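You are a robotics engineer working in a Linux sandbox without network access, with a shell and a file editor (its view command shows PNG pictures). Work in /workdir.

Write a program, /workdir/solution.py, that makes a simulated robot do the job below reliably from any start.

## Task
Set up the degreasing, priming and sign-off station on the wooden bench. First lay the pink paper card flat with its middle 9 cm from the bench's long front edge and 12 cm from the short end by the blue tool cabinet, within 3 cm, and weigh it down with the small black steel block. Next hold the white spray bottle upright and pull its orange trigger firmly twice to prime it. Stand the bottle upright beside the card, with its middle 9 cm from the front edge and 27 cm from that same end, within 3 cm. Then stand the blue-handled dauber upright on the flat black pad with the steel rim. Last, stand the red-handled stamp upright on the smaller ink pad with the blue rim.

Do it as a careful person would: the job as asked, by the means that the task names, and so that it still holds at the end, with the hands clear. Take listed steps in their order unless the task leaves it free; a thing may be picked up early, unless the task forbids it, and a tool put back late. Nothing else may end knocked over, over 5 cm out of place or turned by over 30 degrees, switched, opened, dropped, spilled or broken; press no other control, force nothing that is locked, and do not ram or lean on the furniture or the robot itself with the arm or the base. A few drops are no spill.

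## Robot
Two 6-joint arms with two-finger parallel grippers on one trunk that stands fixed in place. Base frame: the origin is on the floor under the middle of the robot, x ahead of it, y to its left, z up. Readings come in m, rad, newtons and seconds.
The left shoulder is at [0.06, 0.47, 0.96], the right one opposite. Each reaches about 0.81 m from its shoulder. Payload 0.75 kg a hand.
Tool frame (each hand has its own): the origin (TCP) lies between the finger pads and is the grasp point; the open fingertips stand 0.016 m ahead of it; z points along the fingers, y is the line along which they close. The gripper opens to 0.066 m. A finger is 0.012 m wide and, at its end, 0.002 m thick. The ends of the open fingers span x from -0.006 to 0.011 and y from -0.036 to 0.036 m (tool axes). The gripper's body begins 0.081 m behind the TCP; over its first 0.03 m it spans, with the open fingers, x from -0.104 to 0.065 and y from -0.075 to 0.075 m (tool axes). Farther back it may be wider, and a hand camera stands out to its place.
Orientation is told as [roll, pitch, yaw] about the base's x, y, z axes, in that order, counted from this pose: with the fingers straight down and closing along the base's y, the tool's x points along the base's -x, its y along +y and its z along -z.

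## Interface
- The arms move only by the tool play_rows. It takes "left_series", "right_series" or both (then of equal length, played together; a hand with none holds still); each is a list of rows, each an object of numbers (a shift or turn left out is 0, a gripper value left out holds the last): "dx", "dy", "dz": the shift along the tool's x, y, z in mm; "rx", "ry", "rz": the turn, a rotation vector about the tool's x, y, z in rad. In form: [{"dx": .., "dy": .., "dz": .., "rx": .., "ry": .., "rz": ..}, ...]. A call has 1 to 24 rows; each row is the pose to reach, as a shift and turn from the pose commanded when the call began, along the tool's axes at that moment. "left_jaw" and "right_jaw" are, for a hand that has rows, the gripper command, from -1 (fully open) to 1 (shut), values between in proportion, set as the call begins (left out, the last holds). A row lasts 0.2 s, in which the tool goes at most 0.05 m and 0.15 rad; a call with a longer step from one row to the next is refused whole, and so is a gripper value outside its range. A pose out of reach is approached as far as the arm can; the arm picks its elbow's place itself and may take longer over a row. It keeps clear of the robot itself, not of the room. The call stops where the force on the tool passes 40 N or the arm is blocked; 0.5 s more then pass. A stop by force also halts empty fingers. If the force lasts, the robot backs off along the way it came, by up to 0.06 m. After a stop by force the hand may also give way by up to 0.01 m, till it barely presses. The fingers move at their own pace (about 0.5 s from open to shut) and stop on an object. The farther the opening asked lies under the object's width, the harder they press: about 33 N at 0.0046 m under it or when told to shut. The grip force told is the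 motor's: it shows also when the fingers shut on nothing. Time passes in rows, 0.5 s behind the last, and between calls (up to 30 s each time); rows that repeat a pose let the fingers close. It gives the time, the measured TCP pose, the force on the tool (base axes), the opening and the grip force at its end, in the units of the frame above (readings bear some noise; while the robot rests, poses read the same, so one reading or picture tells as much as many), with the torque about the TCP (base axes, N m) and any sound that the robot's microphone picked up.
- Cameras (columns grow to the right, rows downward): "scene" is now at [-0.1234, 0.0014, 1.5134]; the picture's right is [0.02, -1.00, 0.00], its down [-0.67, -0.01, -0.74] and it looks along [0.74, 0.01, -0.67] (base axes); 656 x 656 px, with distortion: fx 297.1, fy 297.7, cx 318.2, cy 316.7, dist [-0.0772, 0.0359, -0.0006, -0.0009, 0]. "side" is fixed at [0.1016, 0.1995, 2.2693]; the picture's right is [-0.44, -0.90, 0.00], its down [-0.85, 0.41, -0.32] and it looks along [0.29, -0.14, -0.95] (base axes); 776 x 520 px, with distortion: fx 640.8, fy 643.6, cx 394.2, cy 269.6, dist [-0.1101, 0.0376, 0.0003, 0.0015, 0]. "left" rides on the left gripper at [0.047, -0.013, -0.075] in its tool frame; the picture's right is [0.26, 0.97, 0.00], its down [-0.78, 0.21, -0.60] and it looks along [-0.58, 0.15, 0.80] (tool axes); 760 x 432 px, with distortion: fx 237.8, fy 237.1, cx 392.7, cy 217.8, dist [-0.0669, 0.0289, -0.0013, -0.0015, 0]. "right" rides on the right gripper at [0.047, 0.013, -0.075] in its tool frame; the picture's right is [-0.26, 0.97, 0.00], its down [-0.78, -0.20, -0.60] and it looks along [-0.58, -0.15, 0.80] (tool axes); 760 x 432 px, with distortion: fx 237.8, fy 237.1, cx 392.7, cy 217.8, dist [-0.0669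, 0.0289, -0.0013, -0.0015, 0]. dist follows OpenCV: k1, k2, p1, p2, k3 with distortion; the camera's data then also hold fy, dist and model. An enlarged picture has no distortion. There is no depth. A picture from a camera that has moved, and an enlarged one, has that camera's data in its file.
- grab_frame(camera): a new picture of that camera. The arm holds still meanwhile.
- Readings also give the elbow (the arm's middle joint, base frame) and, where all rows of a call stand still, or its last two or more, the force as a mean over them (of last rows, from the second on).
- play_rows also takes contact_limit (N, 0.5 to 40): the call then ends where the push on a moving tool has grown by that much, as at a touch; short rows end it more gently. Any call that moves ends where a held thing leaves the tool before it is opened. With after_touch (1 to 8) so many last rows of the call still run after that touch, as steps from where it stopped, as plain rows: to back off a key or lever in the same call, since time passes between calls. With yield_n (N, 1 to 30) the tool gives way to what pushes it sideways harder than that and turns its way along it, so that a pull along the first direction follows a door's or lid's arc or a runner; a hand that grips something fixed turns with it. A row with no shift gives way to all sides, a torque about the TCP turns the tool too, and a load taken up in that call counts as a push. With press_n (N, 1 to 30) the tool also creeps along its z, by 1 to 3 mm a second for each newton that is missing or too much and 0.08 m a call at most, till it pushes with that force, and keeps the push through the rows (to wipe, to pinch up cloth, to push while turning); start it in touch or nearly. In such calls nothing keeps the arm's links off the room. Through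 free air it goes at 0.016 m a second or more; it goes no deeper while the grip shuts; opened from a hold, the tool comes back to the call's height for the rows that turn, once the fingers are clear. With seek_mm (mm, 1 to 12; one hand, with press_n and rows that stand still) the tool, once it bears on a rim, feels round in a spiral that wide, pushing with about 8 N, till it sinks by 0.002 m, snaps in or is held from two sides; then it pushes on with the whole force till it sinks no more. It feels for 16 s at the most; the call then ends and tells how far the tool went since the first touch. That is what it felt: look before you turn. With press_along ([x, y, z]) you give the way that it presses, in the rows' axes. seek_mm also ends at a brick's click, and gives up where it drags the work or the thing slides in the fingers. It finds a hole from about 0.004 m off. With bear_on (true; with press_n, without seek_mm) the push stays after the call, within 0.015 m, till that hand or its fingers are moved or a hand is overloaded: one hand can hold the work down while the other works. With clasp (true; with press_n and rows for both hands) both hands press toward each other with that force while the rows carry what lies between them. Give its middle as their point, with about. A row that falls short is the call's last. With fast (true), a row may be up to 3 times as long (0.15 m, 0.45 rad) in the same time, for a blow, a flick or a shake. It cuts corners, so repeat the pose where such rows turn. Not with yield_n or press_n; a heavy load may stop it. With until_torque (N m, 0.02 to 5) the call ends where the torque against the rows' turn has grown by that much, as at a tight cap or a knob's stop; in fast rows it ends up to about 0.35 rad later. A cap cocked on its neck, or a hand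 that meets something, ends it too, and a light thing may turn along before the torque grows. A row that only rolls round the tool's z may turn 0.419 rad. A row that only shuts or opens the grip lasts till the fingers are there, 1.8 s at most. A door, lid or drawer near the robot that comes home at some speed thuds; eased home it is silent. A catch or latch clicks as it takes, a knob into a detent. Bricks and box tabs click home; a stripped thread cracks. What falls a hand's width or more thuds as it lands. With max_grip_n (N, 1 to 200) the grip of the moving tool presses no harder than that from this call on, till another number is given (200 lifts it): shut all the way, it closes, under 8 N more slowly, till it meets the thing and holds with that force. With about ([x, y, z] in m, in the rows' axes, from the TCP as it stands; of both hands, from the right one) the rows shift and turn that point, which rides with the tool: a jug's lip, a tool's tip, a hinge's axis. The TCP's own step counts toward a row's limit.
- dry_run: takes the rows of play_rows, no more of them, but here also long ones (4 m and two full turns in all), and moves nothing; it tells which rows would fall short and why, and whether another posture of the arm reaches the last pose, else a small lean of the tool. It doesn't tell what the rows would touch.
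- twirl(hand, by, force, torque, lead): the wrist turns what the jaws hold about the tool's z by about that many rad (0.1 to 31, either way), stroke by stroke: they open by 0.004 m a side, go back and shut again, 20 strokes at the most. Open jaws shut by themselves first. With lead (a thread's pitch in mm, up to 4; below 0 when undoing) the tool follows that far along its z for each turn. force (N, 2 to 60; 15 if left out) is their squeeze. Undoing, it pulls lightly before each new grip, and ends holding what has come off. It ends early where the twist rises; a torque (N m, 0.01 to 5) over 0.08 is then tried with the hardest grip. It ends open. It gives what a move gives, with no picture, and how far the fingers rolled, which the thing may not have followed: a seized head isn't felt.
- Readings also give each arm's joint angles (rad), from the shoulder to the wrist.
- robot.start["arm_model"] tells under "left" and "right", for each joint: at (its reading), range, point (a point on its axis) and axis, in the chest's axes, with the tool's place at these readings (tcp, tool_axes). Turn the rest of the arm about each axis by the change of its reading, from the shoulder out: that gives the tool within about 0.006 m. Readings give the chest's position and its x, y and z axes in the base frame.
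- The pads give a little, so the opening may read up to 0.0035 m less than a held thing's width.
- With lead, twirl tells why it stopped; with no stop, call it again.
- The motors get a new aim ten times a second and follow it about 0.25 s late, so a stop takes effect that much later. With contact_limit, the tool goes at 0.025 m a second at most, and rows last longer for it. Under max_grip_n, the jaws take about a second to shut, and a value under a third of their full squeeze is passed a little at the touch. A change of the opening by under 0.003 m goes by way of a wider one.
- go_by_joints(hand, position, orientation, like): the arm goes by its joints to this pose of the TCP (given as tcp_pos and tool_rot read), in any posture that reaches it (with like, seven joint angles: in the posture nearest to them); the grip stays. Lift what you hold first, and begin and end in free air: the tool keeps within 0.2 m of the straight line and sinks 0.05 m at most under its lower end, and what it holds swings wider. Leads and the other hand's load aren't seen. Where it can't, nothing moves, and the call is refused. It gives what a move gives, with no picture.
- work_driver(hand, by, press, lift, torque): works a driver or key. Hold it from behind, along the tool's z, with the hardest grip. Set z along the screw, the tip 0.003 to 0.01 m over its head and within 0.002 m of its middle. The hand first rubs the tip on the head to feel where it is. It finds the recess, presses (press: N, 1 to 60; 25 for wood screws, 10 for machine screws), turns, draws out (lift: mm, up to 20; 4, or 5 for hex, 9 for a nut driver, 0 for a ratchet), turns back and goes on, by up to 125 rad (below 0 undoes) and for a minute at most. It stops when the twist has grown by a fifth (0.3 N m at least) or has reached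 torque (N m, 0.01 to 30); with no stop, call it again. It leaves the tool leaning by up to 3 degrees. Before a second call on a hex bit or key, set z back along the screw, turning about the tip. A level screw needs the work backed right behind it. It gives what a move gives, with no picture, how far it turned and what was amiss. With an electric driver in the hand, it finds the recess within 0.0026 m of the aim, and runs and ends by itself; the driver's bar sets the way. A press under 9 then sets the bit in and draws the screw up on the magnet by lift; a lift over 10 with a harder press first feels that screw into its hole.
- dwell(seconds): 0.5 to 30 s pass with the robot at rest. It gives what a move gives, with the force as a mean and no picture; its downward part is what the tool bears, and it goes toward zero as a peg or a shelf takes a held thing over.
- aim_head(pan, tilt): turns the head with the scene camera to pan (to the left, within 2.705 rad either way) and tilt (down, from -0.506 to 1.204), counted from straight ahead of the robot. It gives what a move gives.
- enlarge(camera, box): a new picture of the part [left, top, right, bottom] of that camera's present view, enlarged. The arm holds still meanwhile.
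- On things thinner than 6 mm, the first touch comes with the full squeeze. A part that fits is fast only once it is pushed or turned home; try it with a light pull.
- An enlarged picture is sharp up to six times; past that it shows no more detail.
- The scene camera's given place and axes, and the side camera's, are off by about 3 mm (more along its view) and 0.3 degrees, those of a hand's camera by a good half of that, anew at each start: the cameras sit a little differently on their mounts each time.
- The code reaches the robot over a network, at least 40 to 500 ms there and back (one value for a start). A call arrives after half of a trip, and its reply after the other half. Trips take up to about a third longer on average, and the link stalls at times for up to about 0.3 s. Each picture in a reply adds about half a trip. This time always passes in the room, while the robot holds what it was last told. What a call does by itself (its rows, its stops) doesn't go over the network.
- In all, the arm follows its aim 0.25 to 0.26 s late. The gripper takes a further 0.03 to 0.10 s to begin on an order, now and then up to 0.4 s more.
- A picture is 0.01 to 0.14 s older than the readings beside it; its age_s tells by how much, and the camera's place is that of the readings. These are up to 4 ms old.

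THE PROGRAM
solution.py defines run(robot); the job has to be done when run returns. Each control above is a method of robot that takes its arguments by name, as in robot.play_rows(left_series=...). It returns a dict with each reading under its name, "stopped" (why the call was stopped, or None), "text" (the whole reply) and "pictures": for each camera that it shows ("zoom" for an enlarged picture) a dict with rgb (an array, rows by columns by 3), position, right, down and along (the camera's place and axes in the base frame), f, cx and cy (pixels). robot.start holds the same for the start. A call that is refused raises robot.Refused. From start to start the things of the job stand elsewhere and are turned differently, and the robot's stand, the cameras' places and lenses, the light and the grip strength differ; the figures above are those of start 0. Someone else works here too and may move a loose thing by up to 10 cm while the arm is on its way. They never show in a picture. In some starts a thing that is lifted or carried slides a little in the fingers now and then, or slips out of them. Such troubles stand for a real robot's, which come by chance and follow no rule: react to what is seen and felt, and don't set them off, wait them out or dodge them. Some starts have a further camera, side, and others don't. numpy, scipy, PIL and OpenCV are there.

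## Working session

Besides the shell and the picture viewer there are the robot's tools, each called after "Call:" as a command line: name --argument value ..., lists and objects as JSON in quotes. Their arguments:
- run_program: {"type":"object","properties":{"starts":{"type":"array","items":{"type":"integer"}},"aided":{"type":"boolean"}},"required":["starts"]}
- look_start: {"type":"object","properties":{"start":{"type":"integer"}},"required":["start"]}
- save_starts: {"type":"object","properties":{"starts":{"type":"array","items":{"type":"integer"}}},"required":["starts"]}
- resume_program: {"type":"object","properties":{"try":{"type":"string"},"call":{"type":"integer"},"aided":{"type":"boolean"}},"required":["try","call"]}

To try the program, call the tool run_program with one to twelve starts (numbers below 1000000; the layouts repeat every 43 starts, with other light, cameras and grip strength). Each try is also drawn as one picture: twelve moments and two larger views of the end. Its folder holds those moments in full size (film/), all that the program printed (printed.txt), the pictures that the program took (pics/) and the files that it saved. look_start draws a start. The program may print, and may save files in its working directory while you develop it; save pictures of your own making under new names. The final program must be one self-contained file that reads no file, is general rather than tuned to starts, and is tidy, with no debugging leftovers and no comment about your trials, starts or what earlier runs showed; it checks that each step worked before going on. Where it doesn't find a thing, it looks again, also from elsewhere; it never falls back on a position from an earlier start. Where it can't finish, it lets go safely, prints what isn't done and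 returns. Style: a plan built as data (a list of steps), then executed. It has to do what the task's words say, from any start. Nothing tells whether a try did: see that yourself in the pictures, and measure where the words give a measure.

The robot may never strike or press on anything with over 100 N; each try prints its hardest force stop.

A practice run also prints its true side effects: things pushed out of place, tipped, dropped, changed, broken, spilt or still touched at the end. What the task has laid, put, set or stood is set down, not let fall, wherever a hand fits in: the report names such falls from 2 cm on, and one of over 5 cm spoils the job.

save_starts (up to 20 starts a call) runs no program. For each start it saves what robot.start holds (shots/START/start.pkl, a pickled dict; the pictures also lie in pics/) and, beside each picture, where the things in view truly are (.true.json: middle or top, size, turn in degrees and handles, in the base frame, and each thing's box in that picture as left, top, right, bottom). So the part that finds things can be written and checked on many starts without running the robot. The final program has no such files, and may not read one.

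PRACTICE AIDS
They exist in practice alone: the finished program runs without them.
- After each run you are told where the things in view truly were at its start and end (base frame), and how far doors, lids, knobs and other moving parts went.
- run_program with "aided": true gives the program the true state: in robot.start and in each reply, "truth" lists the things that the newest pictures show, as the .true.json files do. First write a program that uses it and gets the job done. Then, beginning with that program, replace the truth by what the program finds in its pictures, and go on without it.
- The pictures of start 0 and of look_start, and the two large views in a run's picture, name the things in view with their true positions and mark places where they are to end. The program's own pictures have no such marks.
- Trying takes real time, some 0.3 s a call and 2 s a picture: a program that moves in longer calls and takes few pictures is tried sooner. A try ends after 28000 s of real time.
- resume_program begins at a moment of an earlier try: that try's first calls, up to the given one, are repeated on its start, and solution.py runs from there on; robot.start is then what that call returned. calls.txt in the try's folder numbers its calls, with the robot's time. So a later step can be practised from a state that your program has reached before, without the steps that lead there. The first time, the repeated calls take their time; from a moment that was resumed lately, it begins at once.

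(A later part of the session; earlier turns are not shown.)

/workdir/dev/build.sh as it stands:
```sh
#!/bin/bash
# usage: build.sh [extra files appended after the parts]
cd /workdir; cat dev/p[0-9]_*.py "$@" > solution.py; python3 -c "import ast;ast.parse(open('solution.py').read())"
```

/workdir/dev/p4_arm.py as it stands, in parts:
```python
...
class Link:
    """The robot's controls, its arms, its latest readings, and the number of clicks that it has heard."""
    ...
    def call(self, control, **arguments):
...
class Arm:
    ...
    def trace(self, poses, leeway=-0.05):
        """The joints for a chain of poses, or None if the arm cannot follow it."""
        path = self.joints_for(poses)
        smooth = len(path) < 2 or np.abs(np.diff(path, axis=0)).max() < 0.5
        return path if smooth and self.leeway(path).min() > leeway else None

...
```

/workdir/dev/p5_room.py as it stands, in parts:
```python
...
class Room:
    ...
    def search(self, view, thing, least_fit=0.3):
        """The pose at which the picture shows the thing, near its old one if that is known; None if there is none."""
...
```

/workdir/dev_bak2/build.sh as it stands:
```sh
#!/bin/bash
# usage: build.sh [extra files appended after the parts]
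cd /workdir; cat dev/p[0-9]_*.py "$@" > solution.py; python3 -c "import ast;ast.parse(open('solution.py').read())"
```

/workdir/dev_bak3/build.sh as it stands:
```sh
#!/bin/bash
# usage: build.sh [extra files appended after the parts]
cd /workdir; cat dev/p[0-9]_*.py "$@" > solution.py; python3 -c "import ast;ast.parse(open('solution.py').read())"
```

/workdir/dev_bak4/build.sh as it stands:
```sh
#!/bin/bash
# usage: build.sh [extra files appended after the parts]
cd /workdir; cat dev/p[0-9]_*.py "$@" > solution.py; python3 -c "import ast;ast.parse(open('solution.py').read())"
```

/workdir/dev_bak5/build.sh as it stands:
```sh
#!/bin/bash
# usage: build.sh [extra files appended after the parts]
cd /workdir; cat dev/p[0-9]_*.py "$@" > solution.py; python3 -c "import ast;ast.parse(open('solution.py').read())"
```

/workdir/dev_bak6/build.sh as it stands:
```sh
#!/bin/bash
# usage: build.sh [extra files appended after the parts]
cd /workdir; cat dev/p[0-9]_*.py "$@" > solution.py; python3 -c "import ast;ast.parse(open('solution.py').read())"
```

View /workdir/m.png

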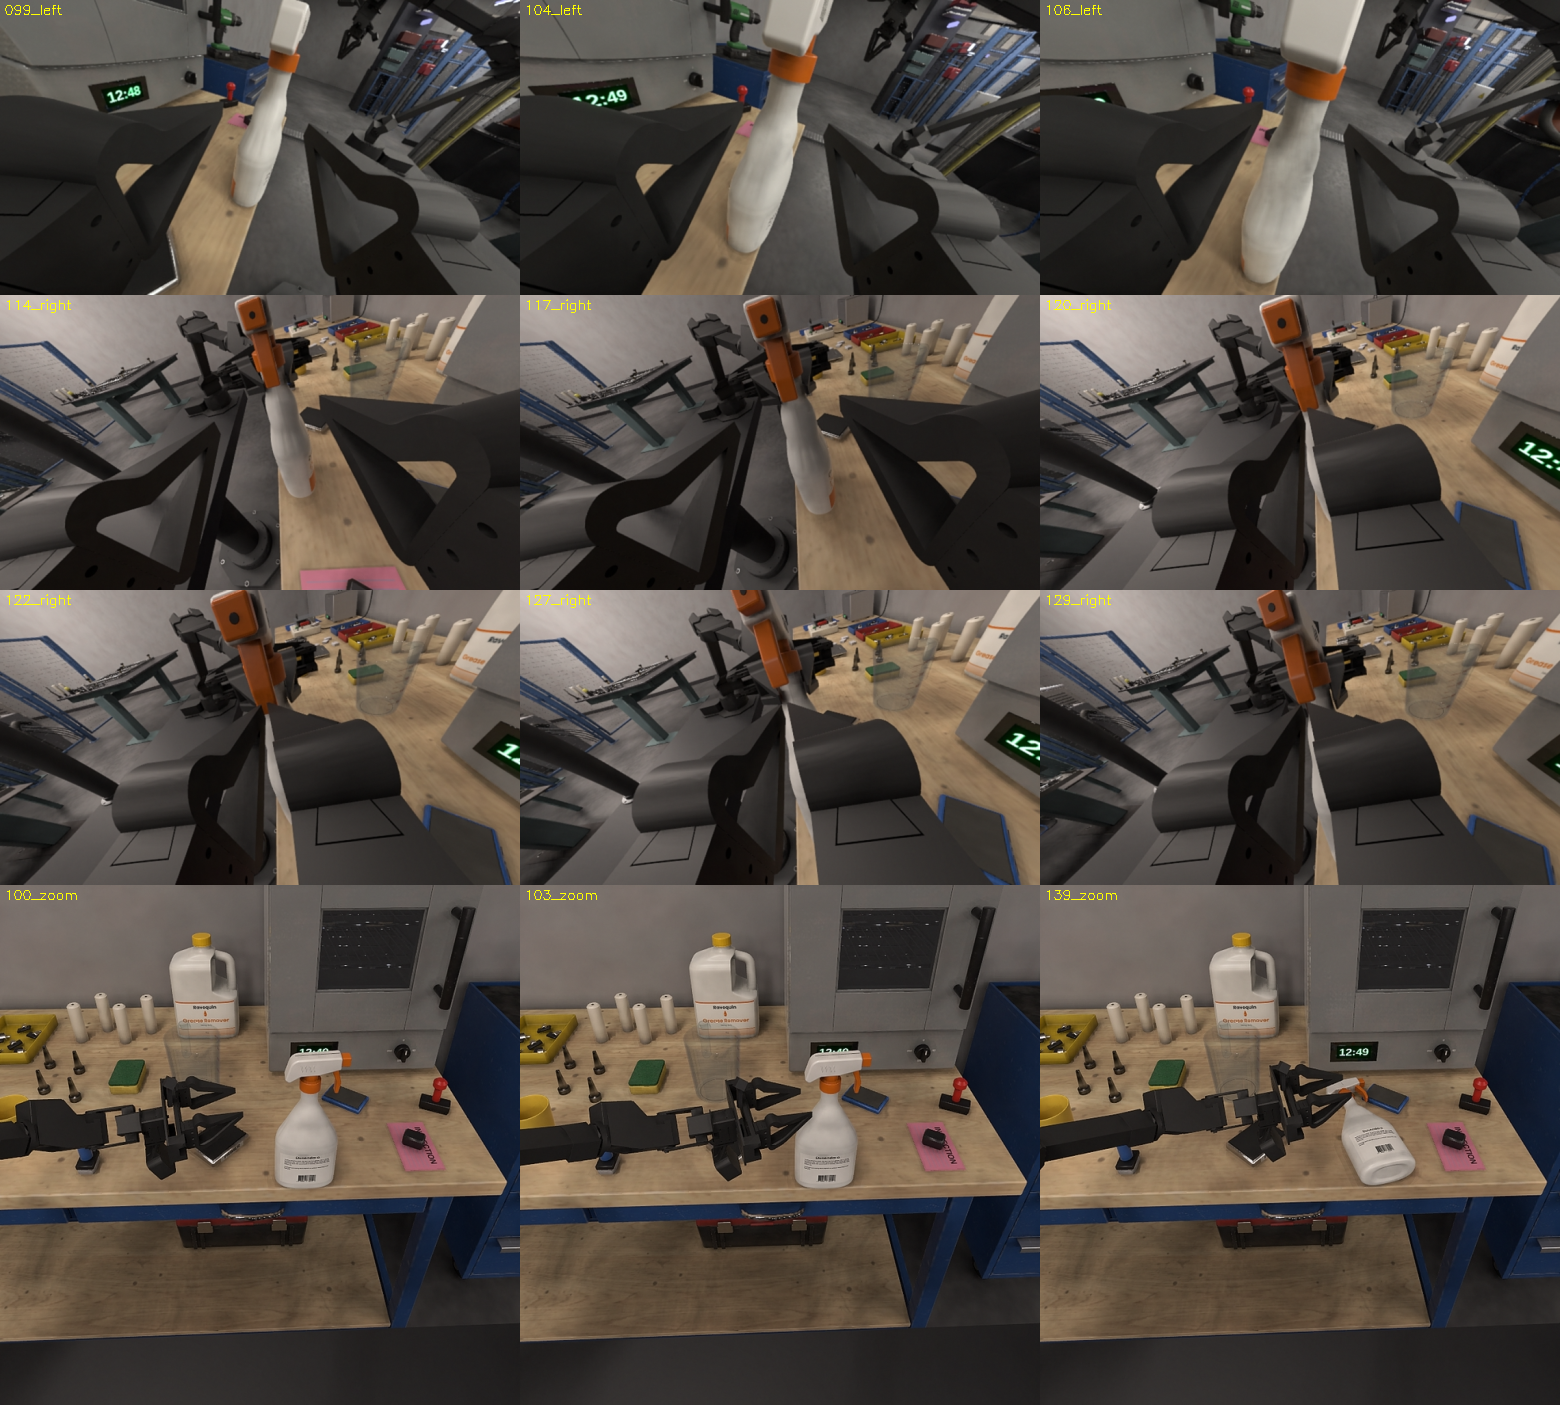

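```bash
cd /workdir; bash dev/build.sh dev/dbg.py; cat dev/tr2.sh
```

```text
#!/bin/bash
# compact trace: tr2.sh run from to
bash /workdir/dev/tr.sh "$@" | sed -E 's/ F \[[^]]*\] gap/ g/; s/ t [0-9.]+//; s/ err \[.*//; s/\. / /g; s/\.\]/]/g; s/ dq \[.*lead/ L/' | awk '/ play /{p=$0; next} /\] at /{sub(/^\[[0-9]+\] at/,"",$0); print p $0; p=""; next} {if(p!="")print p; p=""; print}' | cut -c1-170
```

Call:
run_program --starts '[246]' --aided true

```text
start 246: the program ran to its end; ended at 337 s after 202 calls; force stops 0; side effects: spray tipped; picture: runs/047_start246/film.png
truly, at the start (base frame, m): index card middle [0.43, -0.243, 0.901], turned -180.0 degrees; fitting bench top top [0.73, 0.75, 0.9], turned -90.0 degrees; setting block middle [0.419, -0.429, 0.912], turned -149.0 degrees; spray bottle middle [0.404, -0.086, 1.035], turned 90.0 degrees; spray bottle trigger middle [0.404, -0.122, 1.125], turned to -0.0 degrees (shut 0.0, open 20.0); primer dauber middle [0.442, 0.313, 0.942], turned -180.0 degrees; primer pad middle [0.492, 0.078, 0.909], turned -43.0 degrees; rubber stamp middle [0.527, -0.38, 0.939], turned 61.0 degrees; ink pad middle [0.616, -0.198, 0.907], turned 54.0 degrees; plastic cup middle [0.5, 0.46, 0.95], turned -180.0 degrees; kitchen scale tare button middle [0.464, 0.625, 0.919], slid to -0.0 (shut 0.0, open 0.002); adhesive nozzle middle [0.64, 0.405, 0.93], turned -180.0 degrees; kitchen scale middle [0.55, 0.68, 0.909], turned -90.0 degrees; adhesive nozzle middle [0.67, 0.485, 0.93], turned -180.0 degrees; sponge middle [0.7, 0.3, 0.916]; adhesive nozzle middle [0.745, 0.43, 0.93], turned -180.0 degrees
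truly, at the end (base frame, m): index card middle [0.464, -0.312, 0.901], turned 178.0 degrees; fitting bench top top [0.73, 0.75, 0.9], turned -90.0 degrees; setting block middle [0.469, -0.31, 0.915], turned -121.0 degrees; spray bottle middle [0.513, -0.252, 0.927], turned 60.0 degrees; spray bottle trigger middle [0.573, -0.328, 0.925], turned to -0.0 degrees (shut 0.0, open 20.0); primer dauber middle [0.442, 0.313, 0.942], turned -180.0 degrees; primer pad middle [0.492, 0.078, 0.909], turned -43.0 degrees; rubber stamp middle [0.579, -0.393, 0.939], turned 64.0 degrees; ink pad middle [0.633, -0.174, 0.907], turned 69.0 degrees; kitchen scale tare button middle [0.464, 0.625, 0.919], slid to -0.0 (shut 0.0, open 0.002); plastic cup middle [0.5, 0.46, 0.95], turned -180.0 degrees; kitchen scale middle [0.55, 0.68, 0.909], turned -90.0 degrees
truly, parts that move: spray bottle trigger turns from 0 (shut) to 20 (open) degrees: -0 at the start, -0 to 20 on the way, -0 at the end; kitchen scale tare button slides from 0 (shut) to 2 (open) mm: -0 at the start, -0 to -0 on the way, -0 at the end; warming oven door turns from 0 (shut) to 110 (open) degrees: 0 at the start, 0 to 0 on the way, -0 at the end; warming oven heat dial turns from 0 (shut) to 270 (open) degrees: -0 at the start, -0 to -0 on the way, -0 at the end; right fitting bench drawer slides from 0 (shut) to 465 (open) mm: 0 at the start, 0 to 0 on the way, 0 at the end
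Setback: the bottle is no longer at its place.
Setback: the bottle is no longer at its place.
Setback: the bottle is no longer at its place.
Setback: no way was found to move the bottle.
Setback: no way was found to move the bottle.
Setback: no way was found to move the bottle.
Setback: no way was found to move the bottle.
Stopping: there were too many setbacks.
Not done: stand the bottle beside the card; stand the dauber on the primer pad; stand the stamp on the ink pad.
```

```bash
cd /workdir; grep -n 'STEP\|TROUBLE\|choose' runs/047_start246/trace.txt | cut -c1-170 | head -30; bash dev/tr2.sh 047_start246 72 120
```

```text
5:[7] STEP lay the card at its place
6:[7] choose card NONE [] 0.0
7:[7] choose card right head 110 tilt 30 top False turn 0 goal [ 90. 120.   0.] lift 0.0 0.3
8:[7] choose stamp right head -19 tilt 52 top True turn 0 goal [200.  60.   0.] lift 26.0 1.5
46:[29] choose card right head 10 tilt 30 top False turn 0 goal [ 90. 120.   0.] lift 0.0 0.4
77:[45] STEP lay the card at its place
78:[45] choose card right head 0 tilt 30 top False turn 0 goal [ 90. 120.   0.] lift 0.0 0.5
107:[59] STEP lay the card at its place
108:[59] choose card right head -10 tilt 30 top False turn 0 goal [ 90. 120.   0.] lift 0.0 0.4
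143:[76] STEP lay the card at its place
144:[76] choose card right head -31 tilt 30 top False turn 0 goal [ 90. 120.   0.] lift 0.0 0.4
180:[93] STEP weigh the card down with the block
181:[93] choose block right head 35 tilt 15 top True turn 24 goal [ 84.4 134.6   1. ] lift 26.0 0.5
224:[115] STEP hold the bottle upright and pull its trigger twice
225:[115] choose bottle left head -76 tilt 90 top True turn 0 goal [ 48.3 329.2   0. ] lift 24.0 0.2
287:[153] STEP stand the bottle beside the card
297:[158] TROUBLE the bottle is no longer at its place
306:[165] STEP stand the bottle beside the card
307:[165] choose bottle left head -9 tilt 90 top True turn -10 goal [206.5 458.    0. ] lift 24.0 0.5
315:[171] TROUBLE the bottle is no longer at its place
322:[178] STEP stand the bottle beside the card
323:[178] choose bottle left head -11 tilt 90 top True turn -10 goal [204.7 459.8   0. ] lift 24.0 0.4
330:[183] TROUBLE the bottle is no longer at its place
337:[190] STEP stand the bottle beside the card
338:[190] choose bottle NONE [] 16.5
339:[190] choose bottle NONE ['dauber'] 15.3
340:[190] TROUBLE no way was found to move the bottle
342:[194] STEP stand the bottle beside the card
343:[194] choose bottle NONE [] 11.6
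344:[194] choose bottle NONE ['dauber'] 12.3
[72] look right UNMATCHED fix [0 0 0] [0 0 0]
[72] hand card gone (0.93, 0.35) moved [0 0] 0 true [14.7 -30]
[73] head card gone (0.97, 0.76) moved [0 0] 0 true [14.7 -30]
[73] search card head [462.2 -300.3 900] true (array([457., -298., 901]), 0)
[74] play r 6 g 0.032 0.1  [479.3 -358.8 23.6] miss [0.8 -0.8 1.6] [0.1 -0.2 -0.2] L [1 -22 -9 -6 3 1]
[75] play r 4 g 0.032 0.0  [478.9 -358.4 68.5] miss [-0.4 0.4 -0.1] [0.1 -0.1 0.2] L [1 -20 -12 -8 7 4]
[76] look right fix [0.1 0.2 -0.5] [0.1 0 -0.2]
[76] hand card seen (0.97, 0.32) moved [-1.5 2] 0 true [3.7 -0.3]
[76] DONE False {'card': [76.0, 150.0]}
[76] STEP lay the card at its place
[76] choose card right head -31 tilt 30 top False turn 0 goal [90 120 0] lift 0.0 0.4
[77] play r 4 g 0.032 0.0  [419.1 -272 93.8] miss [1.5 0 -0.5] [-0.2 -0.3 -0.1] L [7 11 -11 -11 10 8]
[78] look right fix [0.6 -0.4 0.4] [-0.1 0 -0]
[78] hand card seen (0.99, 0.99) moved [0.5 -1.8] 0 true [4.2 -2.1]
[79] play r 3 g 0.032 0.1  [432.5 -282.9 63.3] miss [-1 0.3 0.2] [-0.2 -0.1 -0.3] L [-4 10 5 -6 -5 -2]
[80] look right fix [0.2 0.3 0.2] [-0 0 0]
[80] hand card seen (0.99, 0.92) moved [0 0] 0 true [4.2 -2.1]
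[81] play r 3 g 0.032 0.0  [447.6 -291.6 34.8] miss [-0 0.3 0.2] [0.2 0.1 0] L [-2 11 6 -11 -4 3]
[82] look right UNMATCHED fix [0 0 0] [0 0 0]
[82] hand card seen (0.98, 0.83) moved [0 0.5] 0 true [4.2 -1.6]
[83] play r 2 g 0.032 0.1  [451.8 -294.1 26.2] miss [0.4 -0.4 -0.5] [0.1 0.2 0.2] L [1 11 4 -16 1 11]
[84] play r 6 g 0.032 0.2  [454.4 -295.9 19.6] miss [-2.1 0.9 3.2] [-0.2 -0.4 0.1] L [-8 34 11 2 -6 3]
[85] play r 4 g 0.0315 0.1  [466.6 -319.2 20.2] miss [-1.1 4.9 0.6] [0.4 0.1 0.6] L [-16 1 14 -3 -3 0]
[86] look right UNMATCHED fix [0 0 0] [0 0 0]
[86] hand card seen (0.96, 0.63) moved [-8.7 17.4] 0 true [3.7 -1.3]
[87] play r 3 g 0.0322 1.3  [476.2 -341 19.8] miss [-0.2 0.7 -0.4] [0.7 -0.1 -0.6] L [-14 2 13 -5 1 -7]
[88] look right UNMATCHED fix [0 0 0] [0 0 0]
[88] hand card seen (0.93, 0.47) moved [-7.5 16.2] 0 true [3.9 -1.7]
[89] play r 2 g 0.0322 1.4  [483.7 -358 19.7] miss [-0 0.1 -0.1] [0 -0 -0] L [-14 2 12 -4 2 -8]
[90] look right UNMATCHED fix [0 0 0] [0 0 0]
[90] hand card seen (0.92, 0.33) moved [-5.6 14.4] 0 true [4.8 -1.2]
[91] play r 6 g 0.0323 0.2  [483.8 -359.7 24.7] miss [0.1 -1.6 1] [0.2 0.1 -0.6] L [5 -22 -9 -10 4 -1]
[92] play r 4 g 0.0323 0.0  [483.5 -359 69.2] miss [-0.3 0.6 -0.5] [0.2 -0.2 0.3] L [4 -19 -15 -9 12 -1]
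[93] look right fix [-0.5 0.2 -0.4] [0.1 0 -0.1]
[93] hand card seen (0.96, 0.29) moved [0 0] 0 true [4.8 -1.2]
[93] DONE True {'card': [84.0, 135.0]}
[93] STEP weigh the card down with the block
[93] choose block right head 35 tilt 15 top True turn 24 goal [84.4 134.6 1] lift 26.0 0.5
[95] play r 18 g 0.0581 0.0  [393.6 -452.5 132.1] miss [0.1 -1.1 -3.9] [-0.2 0.9 0.4] L [6 -22 7 -10 -0 18]
[96] look right fix [0.2 -0.7 0.4] [0 -0 -0]
[96] hand block seen (0.94, 0.94) moved [0 0] -3 true [3.6 -2]
[97] play r 6 g 0.0581 0.1  [406.6 -440.2 72.5] miss [-0.4 0.6 0.3] [-0.4 0 0.1] L [6 6 8 -12 -10 10]
[98] look right fix [-0 0.2 -0.2] [-0 -0 0.1]
[98] hand block seen (0.95, 0.91) moved [0 0] -1 true [3.6 -2]
[99] play r 3 g 0.0581 0.2  [413.9 -434.4 40.6] miss [-0.2 1.7 0.3] [0.5 -0 0] L [5 7 7 -12 -10 15]
[100] look right fix [0.2 -0.1 0.2] [-0 -0.1 0.1]
[100] hand block seen (0.95, 0.89) moved [0.4 -0.1] 0 true [3.9 -2.2]
[101] play r 2 g 0.0581 0.1  [419 -434.4 20.4] miss [-0.1 -0.9 0.4] [-0.1 -0.2 -0.2] L [7 10 4 -19 -7 11]
[103] play r 3 g 0.0293 32.1  [418.4 -434 44.8] miss [-1.1 0.2 -1.5] [-0.1 0.7 0.4] L [5 -26 -11 -19 -2 18]
[104] look right fix [-0.1 0 -0.4] [-0 0.1 0]
[104] slid 0.0 z 25.0 true (25.0, 1, array([2.9, -1.7]))
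[105] play r 4 g 0.0293 32.3  [442.5 -376.1 47.1] miss [-0.1 -0.7 0.8] [0.3 -0.2 -0.5] L [9 7 -14 -14 1 7]
[106] look right UNMATCHED fix [0 0 0] [0 0 0]
[106] slid 0.0 z 27.8 true (28.0, 0, array([2.7, -2.8]))
[107] play r 4 g 0.0293 31.7  [466.4 -317.4 46.1] miss [-0 -0.4 -0.2] [-0.1 -0.2 -0.1] L [8 8 -17 -11 5 5]
[108] look right fix [0.7 0.5 1.2] [0.1 0 -0.2]
[108] slid 0.0 z 28.0 true (27.0, 0, array([3.6, -2.1]))
[109] play r 2 g 0.0293 31.8  [466.6 -316.1 33.9] miss [0.2 1 -0.4] [0 -0 0] L [2 7 -1 -11 -1 3]
[110] play r 6 g 0.0293 32.2  [469.6 -315.5 24.4] miss [3.2 1.6 9.1] [0.7 -1 -0.2] L [2 20 11 -19 -6 5]
[111] play r 6 g 0.0296 32.4  [470.5 -315.2 24.2] miss [4.1 1.8 14.9] [0.6 -1.5 0.3] L [6 29 19 -22 -16 6]
[112] play r 6 g 0.0296 31.9  [470.5 -315 24.4] miss [-0 0.2 0.2] [-0.2 -0.1 0.2] L [4 7 0 -17 -2 2]
[114] play r 6 g 0.0474 0.2  [464.1 -326.6 70.9] miss [1.2 -1.4 3.3] [-0.2 -0.4 0.2] L [2 -23 -11 -16 3 16]
[115] look right fix [0 -0.2 -0] [0.1 0.2 -0.1]
[115] hand block seen (0.89, 1.0) moved [-0.5 -0.5] 0 true [3.8 -1.5]
[115] DONE True {'card': [84.0, 135.0], 'block': [88.0, 136.0]}
[115] STEP hold the bottle upright and pull its trigger twice
[115] choose bottle left head -76 tilt 90 top True turn 0 goal [48.3 329.2 0] lift 24.0 0.2
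[116] play r 16 g 0.0474 0.1  [279.3 -542.6 243.8] miss [-0.8 -2.5 -0.4] [0.4 -0.4 -0.8] L [23 -10 1 -26 8 11]
[119] play l 21 g 0.0548 0.0  [528.9 258.7 240.6] miss [2.1 -7.4 -7.7] [0.4 0.6 -0.7] L [0 11 4 -2 2 12]
[120] look left fix [4.4 13.1 7.7] [-0.3 -0.6 1.5]
```

```bash
cd /workdir; bash dev/tr2.sh 047_start246 121 158; grep -n 'trigger moved' runs/047_start246/trace.txt | cut -c1-220
```

```text
[121] play l 8 g 0.0548 0.0  [375.2 42.1 190.5] miss [0.6 0.3 -2] [0.6 -0.2 0] L [2 10 4 8 16 2]
[122] look left fix [5.4 2 1.8] [-0.5 -0.6 1.2]
[123] hand bottle seen (0.83, 0.62) moved [1.2 0.2] 1 true [2.3 2.5]
[124] play l 6 g 0.0548 0.2  [393.6 -26.3 187.7] miss [-2 -0.8 -3.3] [0.4 -0.1 -0.3] L [-1 8 -16 2 7 14]
[126] look left UNMATCHED fix [0 0 0] [0 0 0]
[126] hand bottle seen (0.77, 0.56) moved [1.8 0.2] 1 true [2.4 2.2]
[127] play l 3 g 0.0548 0.0  [402.9 -58.2 189.7] miss [0.8 -0.1 -1.3] [0.2 0.1 -0.2] L [2 4 -11 13 3 4]
[128] look left UNMATCHED fix [0 0 0] [0 0 0]
[128] hand bottle seen (0.74, 0.45) moved [0.5 0] -1 true [2.9 2.3]
[129] play l 2 g 0.0548 0.0  [406.3 -78.9 190.7] miss [0.1 -0.1 -0.3] [0 0.3 0] L [2 3 -10 15 5 -2]
[131] play l 6 g 0.0272 32.1  [411 -87.7 212.7] miss [-1.5 -2 -2.1] [0.1 -0.1 -0.7] L [1 -29 -15 35 6 -9]
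[132] play l 3 g 0.0272 31.8  [430.8 -112.8 220.5] miss [-0.5 1.9 5.6] [-0.6 -0.2 0.2] L [1 -18 -22 18 6 4]
[134] play r 18 g 0.0656 0.0  [437.6 -242.3 238.8] miss [-4.9 8.6 -5.1] [-1.1 0.9 2.1] L [8 6 -9 3 -12 6]
[135] look right fix [0.9 0.2 -0.6] [-0.1 -0.1 -0.3]
[136] play r 3 g 0.0656 0.1  [439.6 -215.7 240.2] miss [-0.2 0.5 -0.3] [0.1 0.2 0] L [7 -25 5 -0 -12 -3]
[137] look right fix [0.3 0.3 -0.3] [-0 0.1 -0.1]
[137] trigger moved [-3.2 -0.3 -0.5] z 29.1 [(1, None, [0.929, 1.201]), (None, -0.0, None)]
[139] play r 2 g 0.0051 0.1  [439.2 -201.8 237.9] miss [-0.2 -0.6 -0.7] [-0.5 0.4 0] L [8 7 -12 -5 -1 0]
[140] trigger moved [0.4 0.1 0] z 29.1 [(1, None, [0.929, 1.201]), (None, -0.0, None)]
[141] play r 2 g 0.0051 0.0  [438 -188.2 237.5] miss [0.5 0.2 0.2] [0.3 -0.3 0.1] L [8 -5 6 1 -11 -1]
[142] trigger moved [0.4 0.1 -0.5] z 28.6 [(1, None, [0.929, 1.201]), (None, -0.0, None)]
[143] play r 4 g 0.0051 0.3 {'heard': 'click'} [441.5 -146.8 235.6] miss [10.2 -12.8 7.2] [0.7 -0.6 -1.9] L [42 13 -5 -7 -15 -1]
[144] play r 6 g 0.0051 0.1  [436.8 -200.7 240.3] miss [-1.9 0.5 2.2] [-0.1 -0.1 -0.1] L [-0 -23 2 -8 1 3]
[145] play r 2 g 0.0051 0.1  [440.7 -202.1 233.4] miss [1.2 -0.4 -2.8] [0 0.2 -0.1] L [1 8 -10 1 1 -1]
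[146] play r 2 g 0.0051 0.1  [439.8 -201.7 238.4] miss [0.4 -0.1 2.2] [0 0.2 -0] L [7 -24 -10 -5 0 -3]
[147] trigger moved [-5.5 -0.6 9.5] z 36.5 [(21, None, [0.916, 1.211]), (None, -0.0, None)]
[148] play r 2 g 0.0051 0.2  [438 -189.2 243.3] miss [-0.2 -0.7 -1.2] [-0.3 -0.3 -0.1] L [9 12 -13 -3 3 2]
[149] trigger moved [2.3 0.4 -1.5] z 35.0 [(21, None, [0.916, 1.211]), (None, -0.0, None)]
[150] play r 4 g 0.0051 0.1 {'heard': 'click'} [443.9 -148.3 234.9] miss [14.1 -14 0.1] [0.2 -0.2 -2.1] L [48 6 -8 5 -8 -2]
[151] play r 6 g 0.0052 0.1  [440.2 -200.6 244.1] miss [-1.1 0.4 -0.1] [0.2 -0.1 0.2] L [1 -25 -1 -6 1 7]
[152] play r 3 g 0.0052 0.0  [446.9 -234.6 251.7] miss [-0.8 0.4 4.1] [0.1 -0.4 0.2] L [-0 -4 -9 -7 -2 3]
[153] play r 18 g 0.0052 0.1  [281 -541.3 242.7] miss [1 -1.9 -2] [0.8 -0.3 0.3] L [27 -11 2 -29 -2 20]
[153] DONE True {'bottle': [44.0, 329.0]}
[153] STEP stand the bottle beside the card
[154] play l 8 g 0.0265 28.7  [431.8 -112.2 197.8] miss [-0.8 3.9 19] [-1.8 -0.8 0.2] L [1 21 18 -6 6 12]
[155] play l 6 g 0.0265 28.9  [430.7 -111.7 197.8] miss [-1.1 0.6 0] [-0.2 -0.3 -0.3] L [0 -5 18 15 3 4]
[157] play l 6 g 0.0453 0.1  [417.9 -65.5 195] miss [-0.3 2.8 2.5] [-0.2 -0.1 0.2] L [-4 -42 13 12 12 1]
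[158] head bottle gone (0.51, 0.67) moved [0 0] 0 true [-84 131.6]
[158] search bottle head None true (array([513., -252., 927]), 91)
[158] TROUBLE the bottle is no longer at its place
258:[137]   trigger moved [-3.2 -0.3 -0.5] z 29.1 [(1, None, [0.929, 1.201]), (None, -0.0, None)]
262:[140]   trigger moved [0.4 0.1 0. ] z 29.1 [(1, None, [0.929, 1.201]), (None, -0.0, None)]
265:[142]   trigger moved [ 0.4  0.1 -0.5] z 28.6 [(1, None, [0.929, 1.201]), (None, -0.0, None)]
274:[147]   trigger moved [-5.5 -0.6  9.5] z 36.5 [(21, None, [0.916, 1.211]), (None, -0.0, None)]
277:[149]   trigger moved [ 2.3  0.4 -1.5] z 35.0 [(21, None, [0.916, 1.211]), (None, -0.0, None)]
```

```bash
cd /workdir; cat > dev/t50.py <<'EOF'
import re,glob
for f in sorted(glob.glob('/workdir/runs/0[2-4]*/trace.txt')):
    L=open(f).read().split('\n'); 
    tl=[(i,re.search(r'z ([-0-9.]+) \[\((\d+)',l)) for i,l in enumerate(L) if 'trigger moved' in l]
    tl=[(i,m) for i,m in tl if m]
    if not tl: continue
    ch=[l for l in L[:tl[0][0]] if 'choose bottle' in l and 'NONE' not in l][-1]
    cl=[i for i,l in enumerate(L) if 'click' in l]
    if not cl: continue
    i=cl[0]; m=re.search(r'miss (\[.*?\]).*lead (\[.*\])',L[i+1]); F=re.search(r' F (\[.*?\])',L[i])
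    g=[re.search(r'gap ([0-9.]+) ([0-9.]+)',l).groups() for l in L[:tl[0][0]] if 'play l' in l][-1]
    mv=[re.search(r'moved (\[.*?\])',L[j]).group(1) for j,_ in tl if j>i][:1]
    print(f.split('/')[-2][:12],' '.join(ch.split()[3:8]),'tilts',' '.join(m_.group(2) for _,m_ in tl),'z',tl[0][1].group(1),'grip',g[1],'miss',re.sub(r'\s+',' ',m.group(1)),'F',F.group(1),'mv',mv)
EOF
python3 dev/t50.py | cut -c1-190 | tail -70
```

```text
025_start130 left head -68 tilt 90 tilts 1 1 1 1 1 z 23.2 grip 26.1 miss [ 12. -15.8 5.2] F [-12.4, -19.8, 1.3] mv ['[ 0.7  0.  -1.5]']
025_start131 left head -87 tilt 80 tilts 1 1 1 1 0 z 28.5 grip 30.1 miss [ 15.1 -14.2 8.9] F [-20.6, -24.1, -2.3] mv ['[-0.4 -0.1 -1. ]']
025_start132 left head -72 tilt 90 tilts 0 0 0 3 3 z 31.7 grip 32.7 miss [ 11.4 -14.8 6.9] F [-12.3, -19.1, 1.0] mv ['[-1.2 -0.   0.5]']
025_start133 left head -68 tilt 90 tilts 1 1 1 0 0 z 31.7 grip 28.4 miss [ 9.8 -13. 7.8] F [-17.4, -15.3, 0.6] mv ['[ 0.6  0.  -2. ]']
025_start135 left head -87 tilt 90 tilts 1 1 1 7 6 z 31.6 grip 32.8 miss [ 12.3 -13.4 10.6] F [-14.7, -20.9, -1.1] mv ['[-0.4 -0.   2. ]']
025_start81 left head -68 tilt 90 tilts 0 0 0 1 1 z 28.6 grip 30.3 miss [ 11.8 -15.9 7.7] F [-15.0, -19.1, -1.2] mv ['[-0.3 -0.  -2. ]']
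026_start124 left head -61 tilt 90 tilts 1 1 1 1 1 z 23.0 grip 23.3 miss [ 17. -24. 3.7] F [-14.2, -21.6, -0.1] mv ['[-0.4 -0.  -0.5]']
026_start125 left head -76 tilt 90 tilts 1 1 1 0 0 z 32.7 grip 32.8 miss [ 14.6 -16.8 5.3] F [-14.7, -21.8, -1.4] mv ['[-0.3 -0.  -2. ]']
026_start129 left head -75 tilt 90 tilts 1 1 1 2 2 z 28.5 grip 27.7 miss [ 9.5 -11. 9.6] F [-13.2, -16.3, 3.2] mv ['[-0.2 -0.  -2.5]']
026_start134 left head -67 tilt 90 tilts 0 0 0 2 2 z 20.4 grip 32.9 miss [ 13.3 -19.3 8.4] F [-16.6, -17.9, 0.3] mv ['[0.  0.  1.5]']
026_start136 left head -67 tilt 90 tilts 1 1 1 6 6 z 31.7 grip 33.2 miss [ 12. -14.1 8.3] F [-14.6, -21.0, 0.7] mv ['[-2.1  0.2  2. ]']
026_start137 left head -64 tilt 90 tilts 0 0 0 3 3 z 25.8 grip 33.2 miss [ 10.5 -15.7 8. ] F [-15.9, -17.0, -0.3] mv ['[-0.1  0.   1. ]']
026_start138 left head -80 tilt 90 tilts 1 0 0 10 3 z 24.6 grip 33.0 miss [ 14.4 -17.1 6.2] F [-10.8, -21.3, 1.0] mv ['[-2.8  0.2  8. ]']
026_start139 left head -69 tilt 90 tilts 1 1 1 2 2 z 32.4 grip 32.9 miss [ 14.9 -17.7 9.2] F [-14.9, -22.2, 0.9] mv ['[-1.  -0.   0.5]']
026_start140 left head -75 tilt 90 tilts 1 1 1 0 0 z 32.1 grip 22.8 miss [ 14.2 -18. 8.1] F [-18.6, -20.5, -0.6] mv ['[-0.7 -0.1 -4.5]']
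026_start141 left head -70 tilt 90 tilts 1 1 1 3 3 z 33.2 grip 21.3 miss [ 13.1 -17.2 4.3] F [-9.9, -20.6, 0.9] mv ['[ 0.5  0.  -8. ]']
026_start142 left head -77 tilt 90 tilts 1 1 1 2 2 z 30.4 grip 32.0 miss [ 14.7 -16.1 8.7] F [-13.1, -19.6, -0.5] mv ['[ 1.   0.1 -5.5]']
029_start124 left head -61 tilt 90 tilts 1 1 1 2 2 z 30.4 grip 23.1 miss [ 11.6 -15.3 8.1] F [-14.2, -18.4, 0.2] mv ['[-0.4 -0.  -1. ]']
029_start127 left head -72 tilt 90 tilts 1 1 1 2 2 z 29.4 grip 30.2 miss [ 10.4 -12. 8.7] F [-12.0, -22.2, 1.5] mv ['[-1.3  0.3  0.5]']
029_start143 left head -87 tilt 90 tilts 1 1 1 1 1 z 29.2 grip 20.8 miss [ 16.2 -19.3 2.9] F [3.8, -13.2, 5.3] mv ['[ 0.5  0.2 -1. ]']
029_start144 left head -69 tilt 90 tilts 1 1 1 1 1 z 29.4 grip 32.7 miss [ 12.2 -16.3 8.3] F [-19.2, -19.4, -2.3] mv ['[ 0.1  0.  -1.5]']
029_start145 left head -86 tilt 90 tilts 1 1 1 4 4 z 22.3 grip 33.4 miss [ 10.2 -15. 12. ] F [-15.1, -18.1, 1.2] mv ['[-0.1 -0.   2.5]']
029_start146 left head -87 tilt 90 tilts 1 1 1 1 1 z 23.0 grip 27.7 miss [ 20.8 -15.5 3. ] F [-16.6, -35.8, -4.1] mv ['[0. 0. 0.]']
029_start147 left head -69 tilt 90 tilts 1 1 1 1 1 z 26.1 grip 32.6 miss [ 14.1 -19.1 -2.1] F [-12.4, -20.9, -2.7] mv ['[0. 0. 0.]']
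029_start34 left head -75 tilt 90 tilts 1 1 1 2 2 z 28.9 grip 23.5 miss [ 11.9 -12.8 9.6] F [-11.3, -19.2, 1.1] mv ['[-0.4  0.   0.5]']
030_start137 left head -62 tilt 90 tilts 1 1 1 3 3 z 25.9 grip 33.2 miss [ 11. -16. 6.1] F [-16.2, -17.8, -0.9] mv ['[0.  0.  1.5]']
030_start138 left head -80 tilt 90 tilts 1 1 1 0 1 z 21.7 grip 32.9 miss [ 18.1 -21.8 3.4] F [-12.3, -25.3, -1.2] mv ['[ 0.   0.  -0.5]']
030_start146 left head -87 tilt 90 tilts 1 1 1 2 2 z 28.6 grip 27.7 miss [ 14.9 -12.1 10.3] F [-14.8, -30.4, -1.0] mv ['[ 0.9 -0.1  1. ]']
030_start147 left head -69 tilt 90 tilts 1 1 1 4 4 z 30.3 grip 33.0 miss [ 12.4 -16.4 2.2] F [-12.5, -20.4, -0.6] mv ['[-1.9 -0.1 -0.5]']
030_start148 left head -69 tilt 90 tilts 1 1 1 4 4 z 29.7 grip 31.6 miss [ 10.4 -14.3 5. ] F [-13.8, -20.1, -0.2] mv ['[-1.1 -0.  -0. ]']
030_start149 left head -89 tilt 90 tilts 1 1 1 3 3 z 29.3 grip 32.8 miss [ 12.8 -14.4 8. ] F [8.5, -9.3, 7.9] mv ['[-0.2 -0.1  0. ]']
030_start150 left head -88 tilt 90 tilts 1 1 1 4 4 z 29.6 grip 33.1 miss [ 12.7 -15.5 7.2] F [-14.8, -20.4, -0.6] mv ['[ 0.3  0.1 -5. ]']
030_start151 left head -62 tilt 90 tilts 0 0 0 1 1 z 26.9 grip 32.8 miss [ 10.1 -16.9 5.9] F [-15.7, -19.2, -0.3] mv ['[ 0.   0.  -0.5]']
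030_start152 left head -92 tilt 90 tilts 1 1 1 2 2 z 25.3 grip 21.1 miss [ 14.9 -15.4 8.6] F [-12.4, -21.8, 0.7] mv ['[ 0.  0. -4.]']
030_start153 left head -68 tilt 90 tilts 2 1 1 1 2 2 z 22.3 grip 32.6 miss [ 9.7 -11.9 9.2] F [-17.5, -21.7, -1.0] mv ['[0. 0. 1.]']
031_start150 left head -88 tilt 90 tilts 1 1 1 1 1 z 27.1 grip 33.0 miss [ 10.4 -12.7 6.4] F [0.9, -12.2, 6.1] mv ['[-0.6 -0.1 -4. ]']
032_start150 left head -77 tilt 90 tilts 1 1 1 3 3 z 27.8 grip 32.8 miss [ 11.9 -13.7 7. ] F [-12.4, -21.2, -1.1] mv ['[ 0.4  0.  -5. ]']
033_start150 left head -77 tilt 90 tilts 2 2 2 3 3 z 29.0 grip 33.0 miss [ 12.5 -13.9 5.8] F [-11.9, -21.8, -1.4] mv ['[ 1.  -0.  -7.5]']
034_start154 left head -75 tilt 90 tilts 1 1 1 7 7 z 32.1 grip 33.4 miss [ 10.3 -13. 7. ] F [-14.0, -20.7, -1.0] mv ['[-2.   0.2  1.5]']
034_start155 left head -92 tilt 90 tilts 1 1 1 2 2 z 31.5 grip 33.4 miss [ 13.1 -14.4 9.7] F [-15.4, -20.9, 0.5] mv ['[-0.1 -0.   0.5]']
034_start156 left head -77 tilt 90 tilts 1 1 1 7 7 z 26.0 grip 33.4 miss [ 10.5 -12.9 7.3] F [-12.7, -18.8, 1.5] mv ['[-2.3 -0.2  5. ]']
034_start157 left head -98 tilt 90 tilts 1 1 1 5 5 z 25.2 grip 32.7 miss [ 21.8 -22.3 3.7] F [-12.1, -29.2, -1.8] mv ['[0.5 0.1 1.5]']
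034_start158 left head -69 tilt 90 tilts 1 1 1 2 2 z 30.2 grip 26.9 miss [ 10.4 -16.6 7.8] F [-16.9, -18.9, -1.4] mv ['[-0.1 -0.   0.5]']
034_start159 left head -89 tilt 90 tilts 1 1 1 1 1 z 30.3 grip 33.1 miss [ 17.3 -19. 7.3] F [-9.7, -23.6, 0.1] mv ['[ 1.6  0.4 -3.5]']
034_start160 left head -80 tilt 90 tilts 1 1 1 2 2 z 30.7 grip 29.4 miss [ 12.6 -13. 5.1] F [-11.6, -19.7, -1.1] mv ['[ 0.3 -0.  -6.5]']
034_start161 left head -66 tilt 90 tilts 1 1 1 4 4 z 28.4 grip 32.4 miss [ 8.1 -13. 8.1] F [-12.5, -19.7, -0.8] mv ['[-2.6  0.2 -1. ]']
034_start162 left head -88 tilt 90 tilts 1 1 1 2 2 z 34.4 grip 28.7 miss [ 8.7 -11.5 8.1] F [-10.9, -18.5, 1.4] mv ['[-0.3  0.  -3. ]']
034_start163 left head -74 tilt 90 tilts 1 1 1 1 1 z 30.3 grip 32.9 miss [ 10.4 -12.8 7.9] F [-12.8, -18.7, 1.1] mv ['[-0.9  0.  -1. ]']
034_start164 left head -92 tilt 90 tilts 1 1 1 1 1 z 32.4 grip 33.5 miss [ 14.3 -17.9 7.7] F [-12.6, -21.4, 0.3] mv ['[-0.1 -0.  -0.5]']
034_start165 left head -85 tilt 90 tilts 1 1 1 5 5 z 17.5 grip 33.1 miss [ 12.2 -13.4 7.3] F [-9.7, -20.0, 1.1] mv ['[-0.6 -0.1  2.5]']
036_start176 left head -70 tilt 90 tilts 1 1 1 2 2 z 29.2 grip 21.3 miss [ 9.8 -15.4 7.8] F [-15.7, -17.9, -0.3] mv ['[-1.7 -0.  -0.5]']
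037_start178 left head -86 tilt 90 tilts 1 1 1 2 2 z 33.2 grip 26.9 miss [ 11.3 -14.7 13.7] F [-15.3, -20.8, -0.3] mv ['[ 0.8  0.1 -1. ]']
037_start179 left head -91 tilt 90 tilts 1 1 1 4 4 z 31.0 grip 33.3 miss [ 10. -13.1 6.4] F [-15.3, -17.7, -0.1] mv ['[ 0.2  0.  -2. ]']
037_start180 left head -66 tilt 90 tilts 1 1 1 1 1 z 28.4 grip 29.4 miss [ 13.4 -16.9 7.7] F [-19.2, -18.7, -1.5] mv ['[ 0.4  0.  -3.5]']
037_start181 left head -80 tilt 90 tilts 0 0 0 1 1 z 23.6 grip 24.4 miss [ 10.1 -14.6 5.2] F [-12.2, -18.2, -0.1] mv ['[-1.   0.1 -4. ]']
037_start182 left head -68 tilt 90 tilts 2 2 2 2 2 z 31.3 grip 25.3 miss [ 10.7 -11.6 6.7] F [-10.6, -19.3, -0.3] mv ['[ 0.7 -0.1 -4. ]']
037_start183 left head -70 tilt 90 tilts 1 1 1 1 1 1 z 20.8 grip 32.9 miss [ 11.5 -15.7 3.5] F [-18.5, -19.2, -1.8] mv ['[-0.4 -0.  -1.5]']
037_start184 left head -72 tilt 90 tilts 1 1 1 4 4 z 27.7 grip 28.2 miss [ 11.7 -14.2 5.3] F [-10.7, -19.2, 0.4] mv ['[-1.4  0.  -0. ]']
037_start185 left head -76 tilt 90 tilts 0 0 0 3 3 z 24.9 grip 33.4 miss [ 11.5 -13.3 7.9] F [-11.2, -19.3, 2.1] mv ['[ 0.4 -0.   1.5]']
037_start186 left head -89 tilt 90 tilts 1 1 1 4 4 z 36.2 grip 32.9 miss [ 13.1 -17.2 9.2] F [-12.1, -18.4, 0.6] mv ['[0.2 0.  1. ]']
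037_start187 left head -62 tilt 90 tilts 1 1 1 1 1 z 35.7 grip 33.1 miss [ 12.9 -17. 4.7] F [-16.8, -19.1, -2.4] mv ['[ 0.1 -0.   0.5]']
037_start188 left head -87 tilt 90 tilts 0 0 0 3 3 z 25.7 grip 32.9 miss [ 21.1 -23.3 0. ] F [17.2, -14.0, 6.0] mv ['[0.5 0.2 2.5]']
037_start189 left head -87 tilt 90 tilts 2 2 2 4 4 z 28.5 grip 31.4 miss [ 10. -11.3 10.4] F [-12.9, -24.3, 0.9] mv ['[-0.6  0.  -1. ]']
042_start133 left head -68 tilt 90 tilts 1 1 1 2 2 z 31.2 grip 28.3 miss [ 10.2 -13.5 8.9] F [-17.0, -17.9, -1.1] mv ['[ 0.4  0.  -1. ]']
042_start38 left head -68 tilt 90 tilts 1 1 0 2 2 z 29.3 grip 24.3 miss [ 13.5 -17.1 9.5] F [-14.8, -19.1, 1.1] mv ['[-0.6 -0.   0. ]']
042_start4 left head -66 tilt 90 tilts 1 1 1 3 3 z 36.5 grip 32.4 miss [ 10.7 -16. 8.5] F [-16.4, -18.3, -0.2] mv ['[-0.7 -0.1  0.5]']
042_start47 left head -61 tilt 90 tilts 1 1 1 1 1 z 25.1 grip 28.8 miss [ 12. -16. 8.2] F [-14.7, -19.3, 0.4] mv ['[ 0.  0. -1.]']
042_start5 left head -67 tilt 90 tilts 1 1 1 5 5 z 29.7 grip 29.2 miss [ 10.9 -17.5 8.6] F [-14.6, -17.5, 0.0] mv ['[-1.4 -0.1  1.5]']
042_start90 left head -68 tilt 90 tilts 3 1 1 1 1 1 z 23.0 grip 33.4 miss [ 13.2 -18.1 5. ] F [-15.8, -19.4, -0.9] mv ['[ 0.7 -0.  -1.5]']
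047_start246 left head -76 tilt 90 tilts 1 1 1 21 21 z 29.1 grip 31.8 miss [ 10.2 -12.8 7.2] F [-10.8, -18.9, 0.7] mv ['[-5.5 -0.6  9.5]']
```

```bash
cd /workdir; cat > dev/x10.py <<'EOF'

def state(link, tag):
    r = link.call("grab_frame", camera="scene")
    T = {t['name']: t for t in r['truth']}
    b, g = T.get('spray bottle', {}), T.get('spray bottle trigger', {})
    print(tag, 'tilt', b.get('tilt'), 'c', b.get('centre'), b.get('foot_top_z'), 'trig', g.get('now'), 'gap', r['left_finger_gap'], r['left_grasp_force'],
          'L', r['left_tcp_pos'], 'R', r['right_tcp_pos'], 'F', r['right_force'], 'clicks', link.clicks)

def run(robot):
    link = Link(robot); state(link, 'start')
    link.call("play_rows", right_series=[{"dz": 14}, {"dz": 20, "dx": -1}]); state(link, 20)
    for d in range(25, 56, 5):
        link.call("play_rows", right_series=[{"dz": 5, "dx": -0.3}]); state(link, d)
    link.call("play_rows", right_series=[{"dz": -16 * k} for k in range(1, 5)]); state(link, 'back')
    for n in (20, 15, 12, 9, 7):
        link.call("play_rows", left_series=[{}], left_jaw=1, max_grip_n=n); state(link, f'grip {n}')
EOF
bash dev/build.sh dev/x10.py
```

```text
(no output)
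```

Call:
resume_program --try "047_start246" --call 142 --aided true

```text
start 246: the program crashed; ended at 183 s after 0 calls; force stops 0; side effects: spray is still touched; spray does not stay where it was left; picture: runs/048_start246/film.png
truly, at the start (base frame, m): index card middle [0.43, -0.243, 0.901], turned -180.0 degrees; fitting bench top top [0.73, 0.75, 0.9], turned -90.0 degrees; setting block middle [0.419, -0.429, 0.912], turned -149.0 degrees; spray bottle middle [0.404, -0.086, 1.035], turned 90.0 degrees; spray bottle trigger middle [0.404, -0.122, 1.125], turned to -0.0 degrees (shut 0.0, open 20.0); primer dauber middle [0.442, 0.313, 0.942], turned -180.0 degrees; primer pad middle [0.492, 0.078, 0.909], turned -43.0 degrees; rubber stamp middle [0.527, -0.38, 0.939], turned 61.0 degrees; ink pad middle [0.616, -0.198, 0.907], turned 54.0 degrees; plastic cup middle [0.5, 0.46, 0.95], turned -180.0 degrees; kitchen scale tare button middle [0.464, 0.625, 0.919], slid to -0.0 (shut 0.0, open 0.002); adhesive nozzle middle [0.64, 0.405, 0.93], turned -180.0 degrees; kitchen scale middle [0.55, 0.68, 0.909], turned -90.0 degrees; adhesive nozzle middle [0.67, 0.485, 0.93], turned -180.0 degrees; sponge middle [0.7, 0.3, 0.916]; adhesive nozzle middle [0.745, 0.43, 0.93], turned -180.0 degrees
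truly, at the end (base frame, m): index card middle [0.461, -0.307, 0.901], turned 179.0 degrees; fitting bench top top [0.73, 0.75, 0.9], turned -90.0 degrees; setting block middle [0.47, -0.309, 0.915], turned -121.0 degrees; spray bottle middle [0.427, -0.122, 1.064], turned 95.0 degrees; spray bottle trigger middle [0.43, -0.158, 1.154], turned to -0.0 degrees (shut 0.0, open 20.0); primer dauber middle [0.442, 0.313, 0.942], turned -180.0 degrees; primer pad middle [0.492, 0.078, 0.909], turned -43.0 degrees; rubber stamp middle [0.583, -0.388, 0.939], turned 65.0 degrees; ink pad middle [0.616, -0.198, 0.907], turned 54.0 degrees; warming oven door middle [0.711, -0.234, 1.215], turned to 0.0 degrees (shut 0.0, open 110.0); warming oven heat dial middle [0.694, -0.34, 0.972], turned to -0.0 degrees (shut 0.0, open 270.0); measuring jug middle [0.68, 0.14, 0.972], turned 20.0 degrees; right fitting bench drawer middle [0.597, 0.011, 0.777], slid to 0.0 (shut 0.0, open 0.465)
truly, parts that move: spray bottle trigger turns from 0 (shut) to 20 (open) degrees: -0 at the start, -0 to -0 on the way, -0 at the end; kitchen scale tare button slides from 0 (shut) to 2 (open) mm: -0 at the start, -0 to -0 on the way, -0 at the end; warming oven door turns from 0 (shut) to 110 (open) degrees: 0 at the start, 0 to 0 on the way, 0 at the end; warming oven heat dial turns from 0 (shut) to 270 (open) degrees: -0 at the start, -0 to -0 on the way, -0 at the end; right fitting bench drawer slides from 0 (shut) to 465 (open) mm: 0 at the start, 0 to 0 on the way, 0 at the end
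Traceback (most recent call last):
  File "solution.py", line 2005, in run
    link = Link(robot); state(link, 'start')
  File "solution.py", line 676, in __init__
    self.arms = {side: Arm(self, side) for side in ("left", "right")}
                       ~~~^^^^^^^^^^^^
  File "solution.py", line 712, in __init__
    self.mount = Pose(self.mirror @ RIGHT_CAMERA, self.read_pose().R.T @ View(start["pictures"][side]).pose.R)
                                                                              ~~~~~~~~~~~~~~~~~^^^^^^
KeyError: 'left'
```

```bash
cd /workdir; python3 - <<'EOF'
s=open('dev/x10.py').read()
s=s.replace("link = Link(robot);","link = Link.__new__(Link); link.robot, link.clicks = robot, 0;")
open('dev/x10.py','w').write(s)
EOF
bash dev/build.sh dev/x10.py
```

```text
(no output)
```

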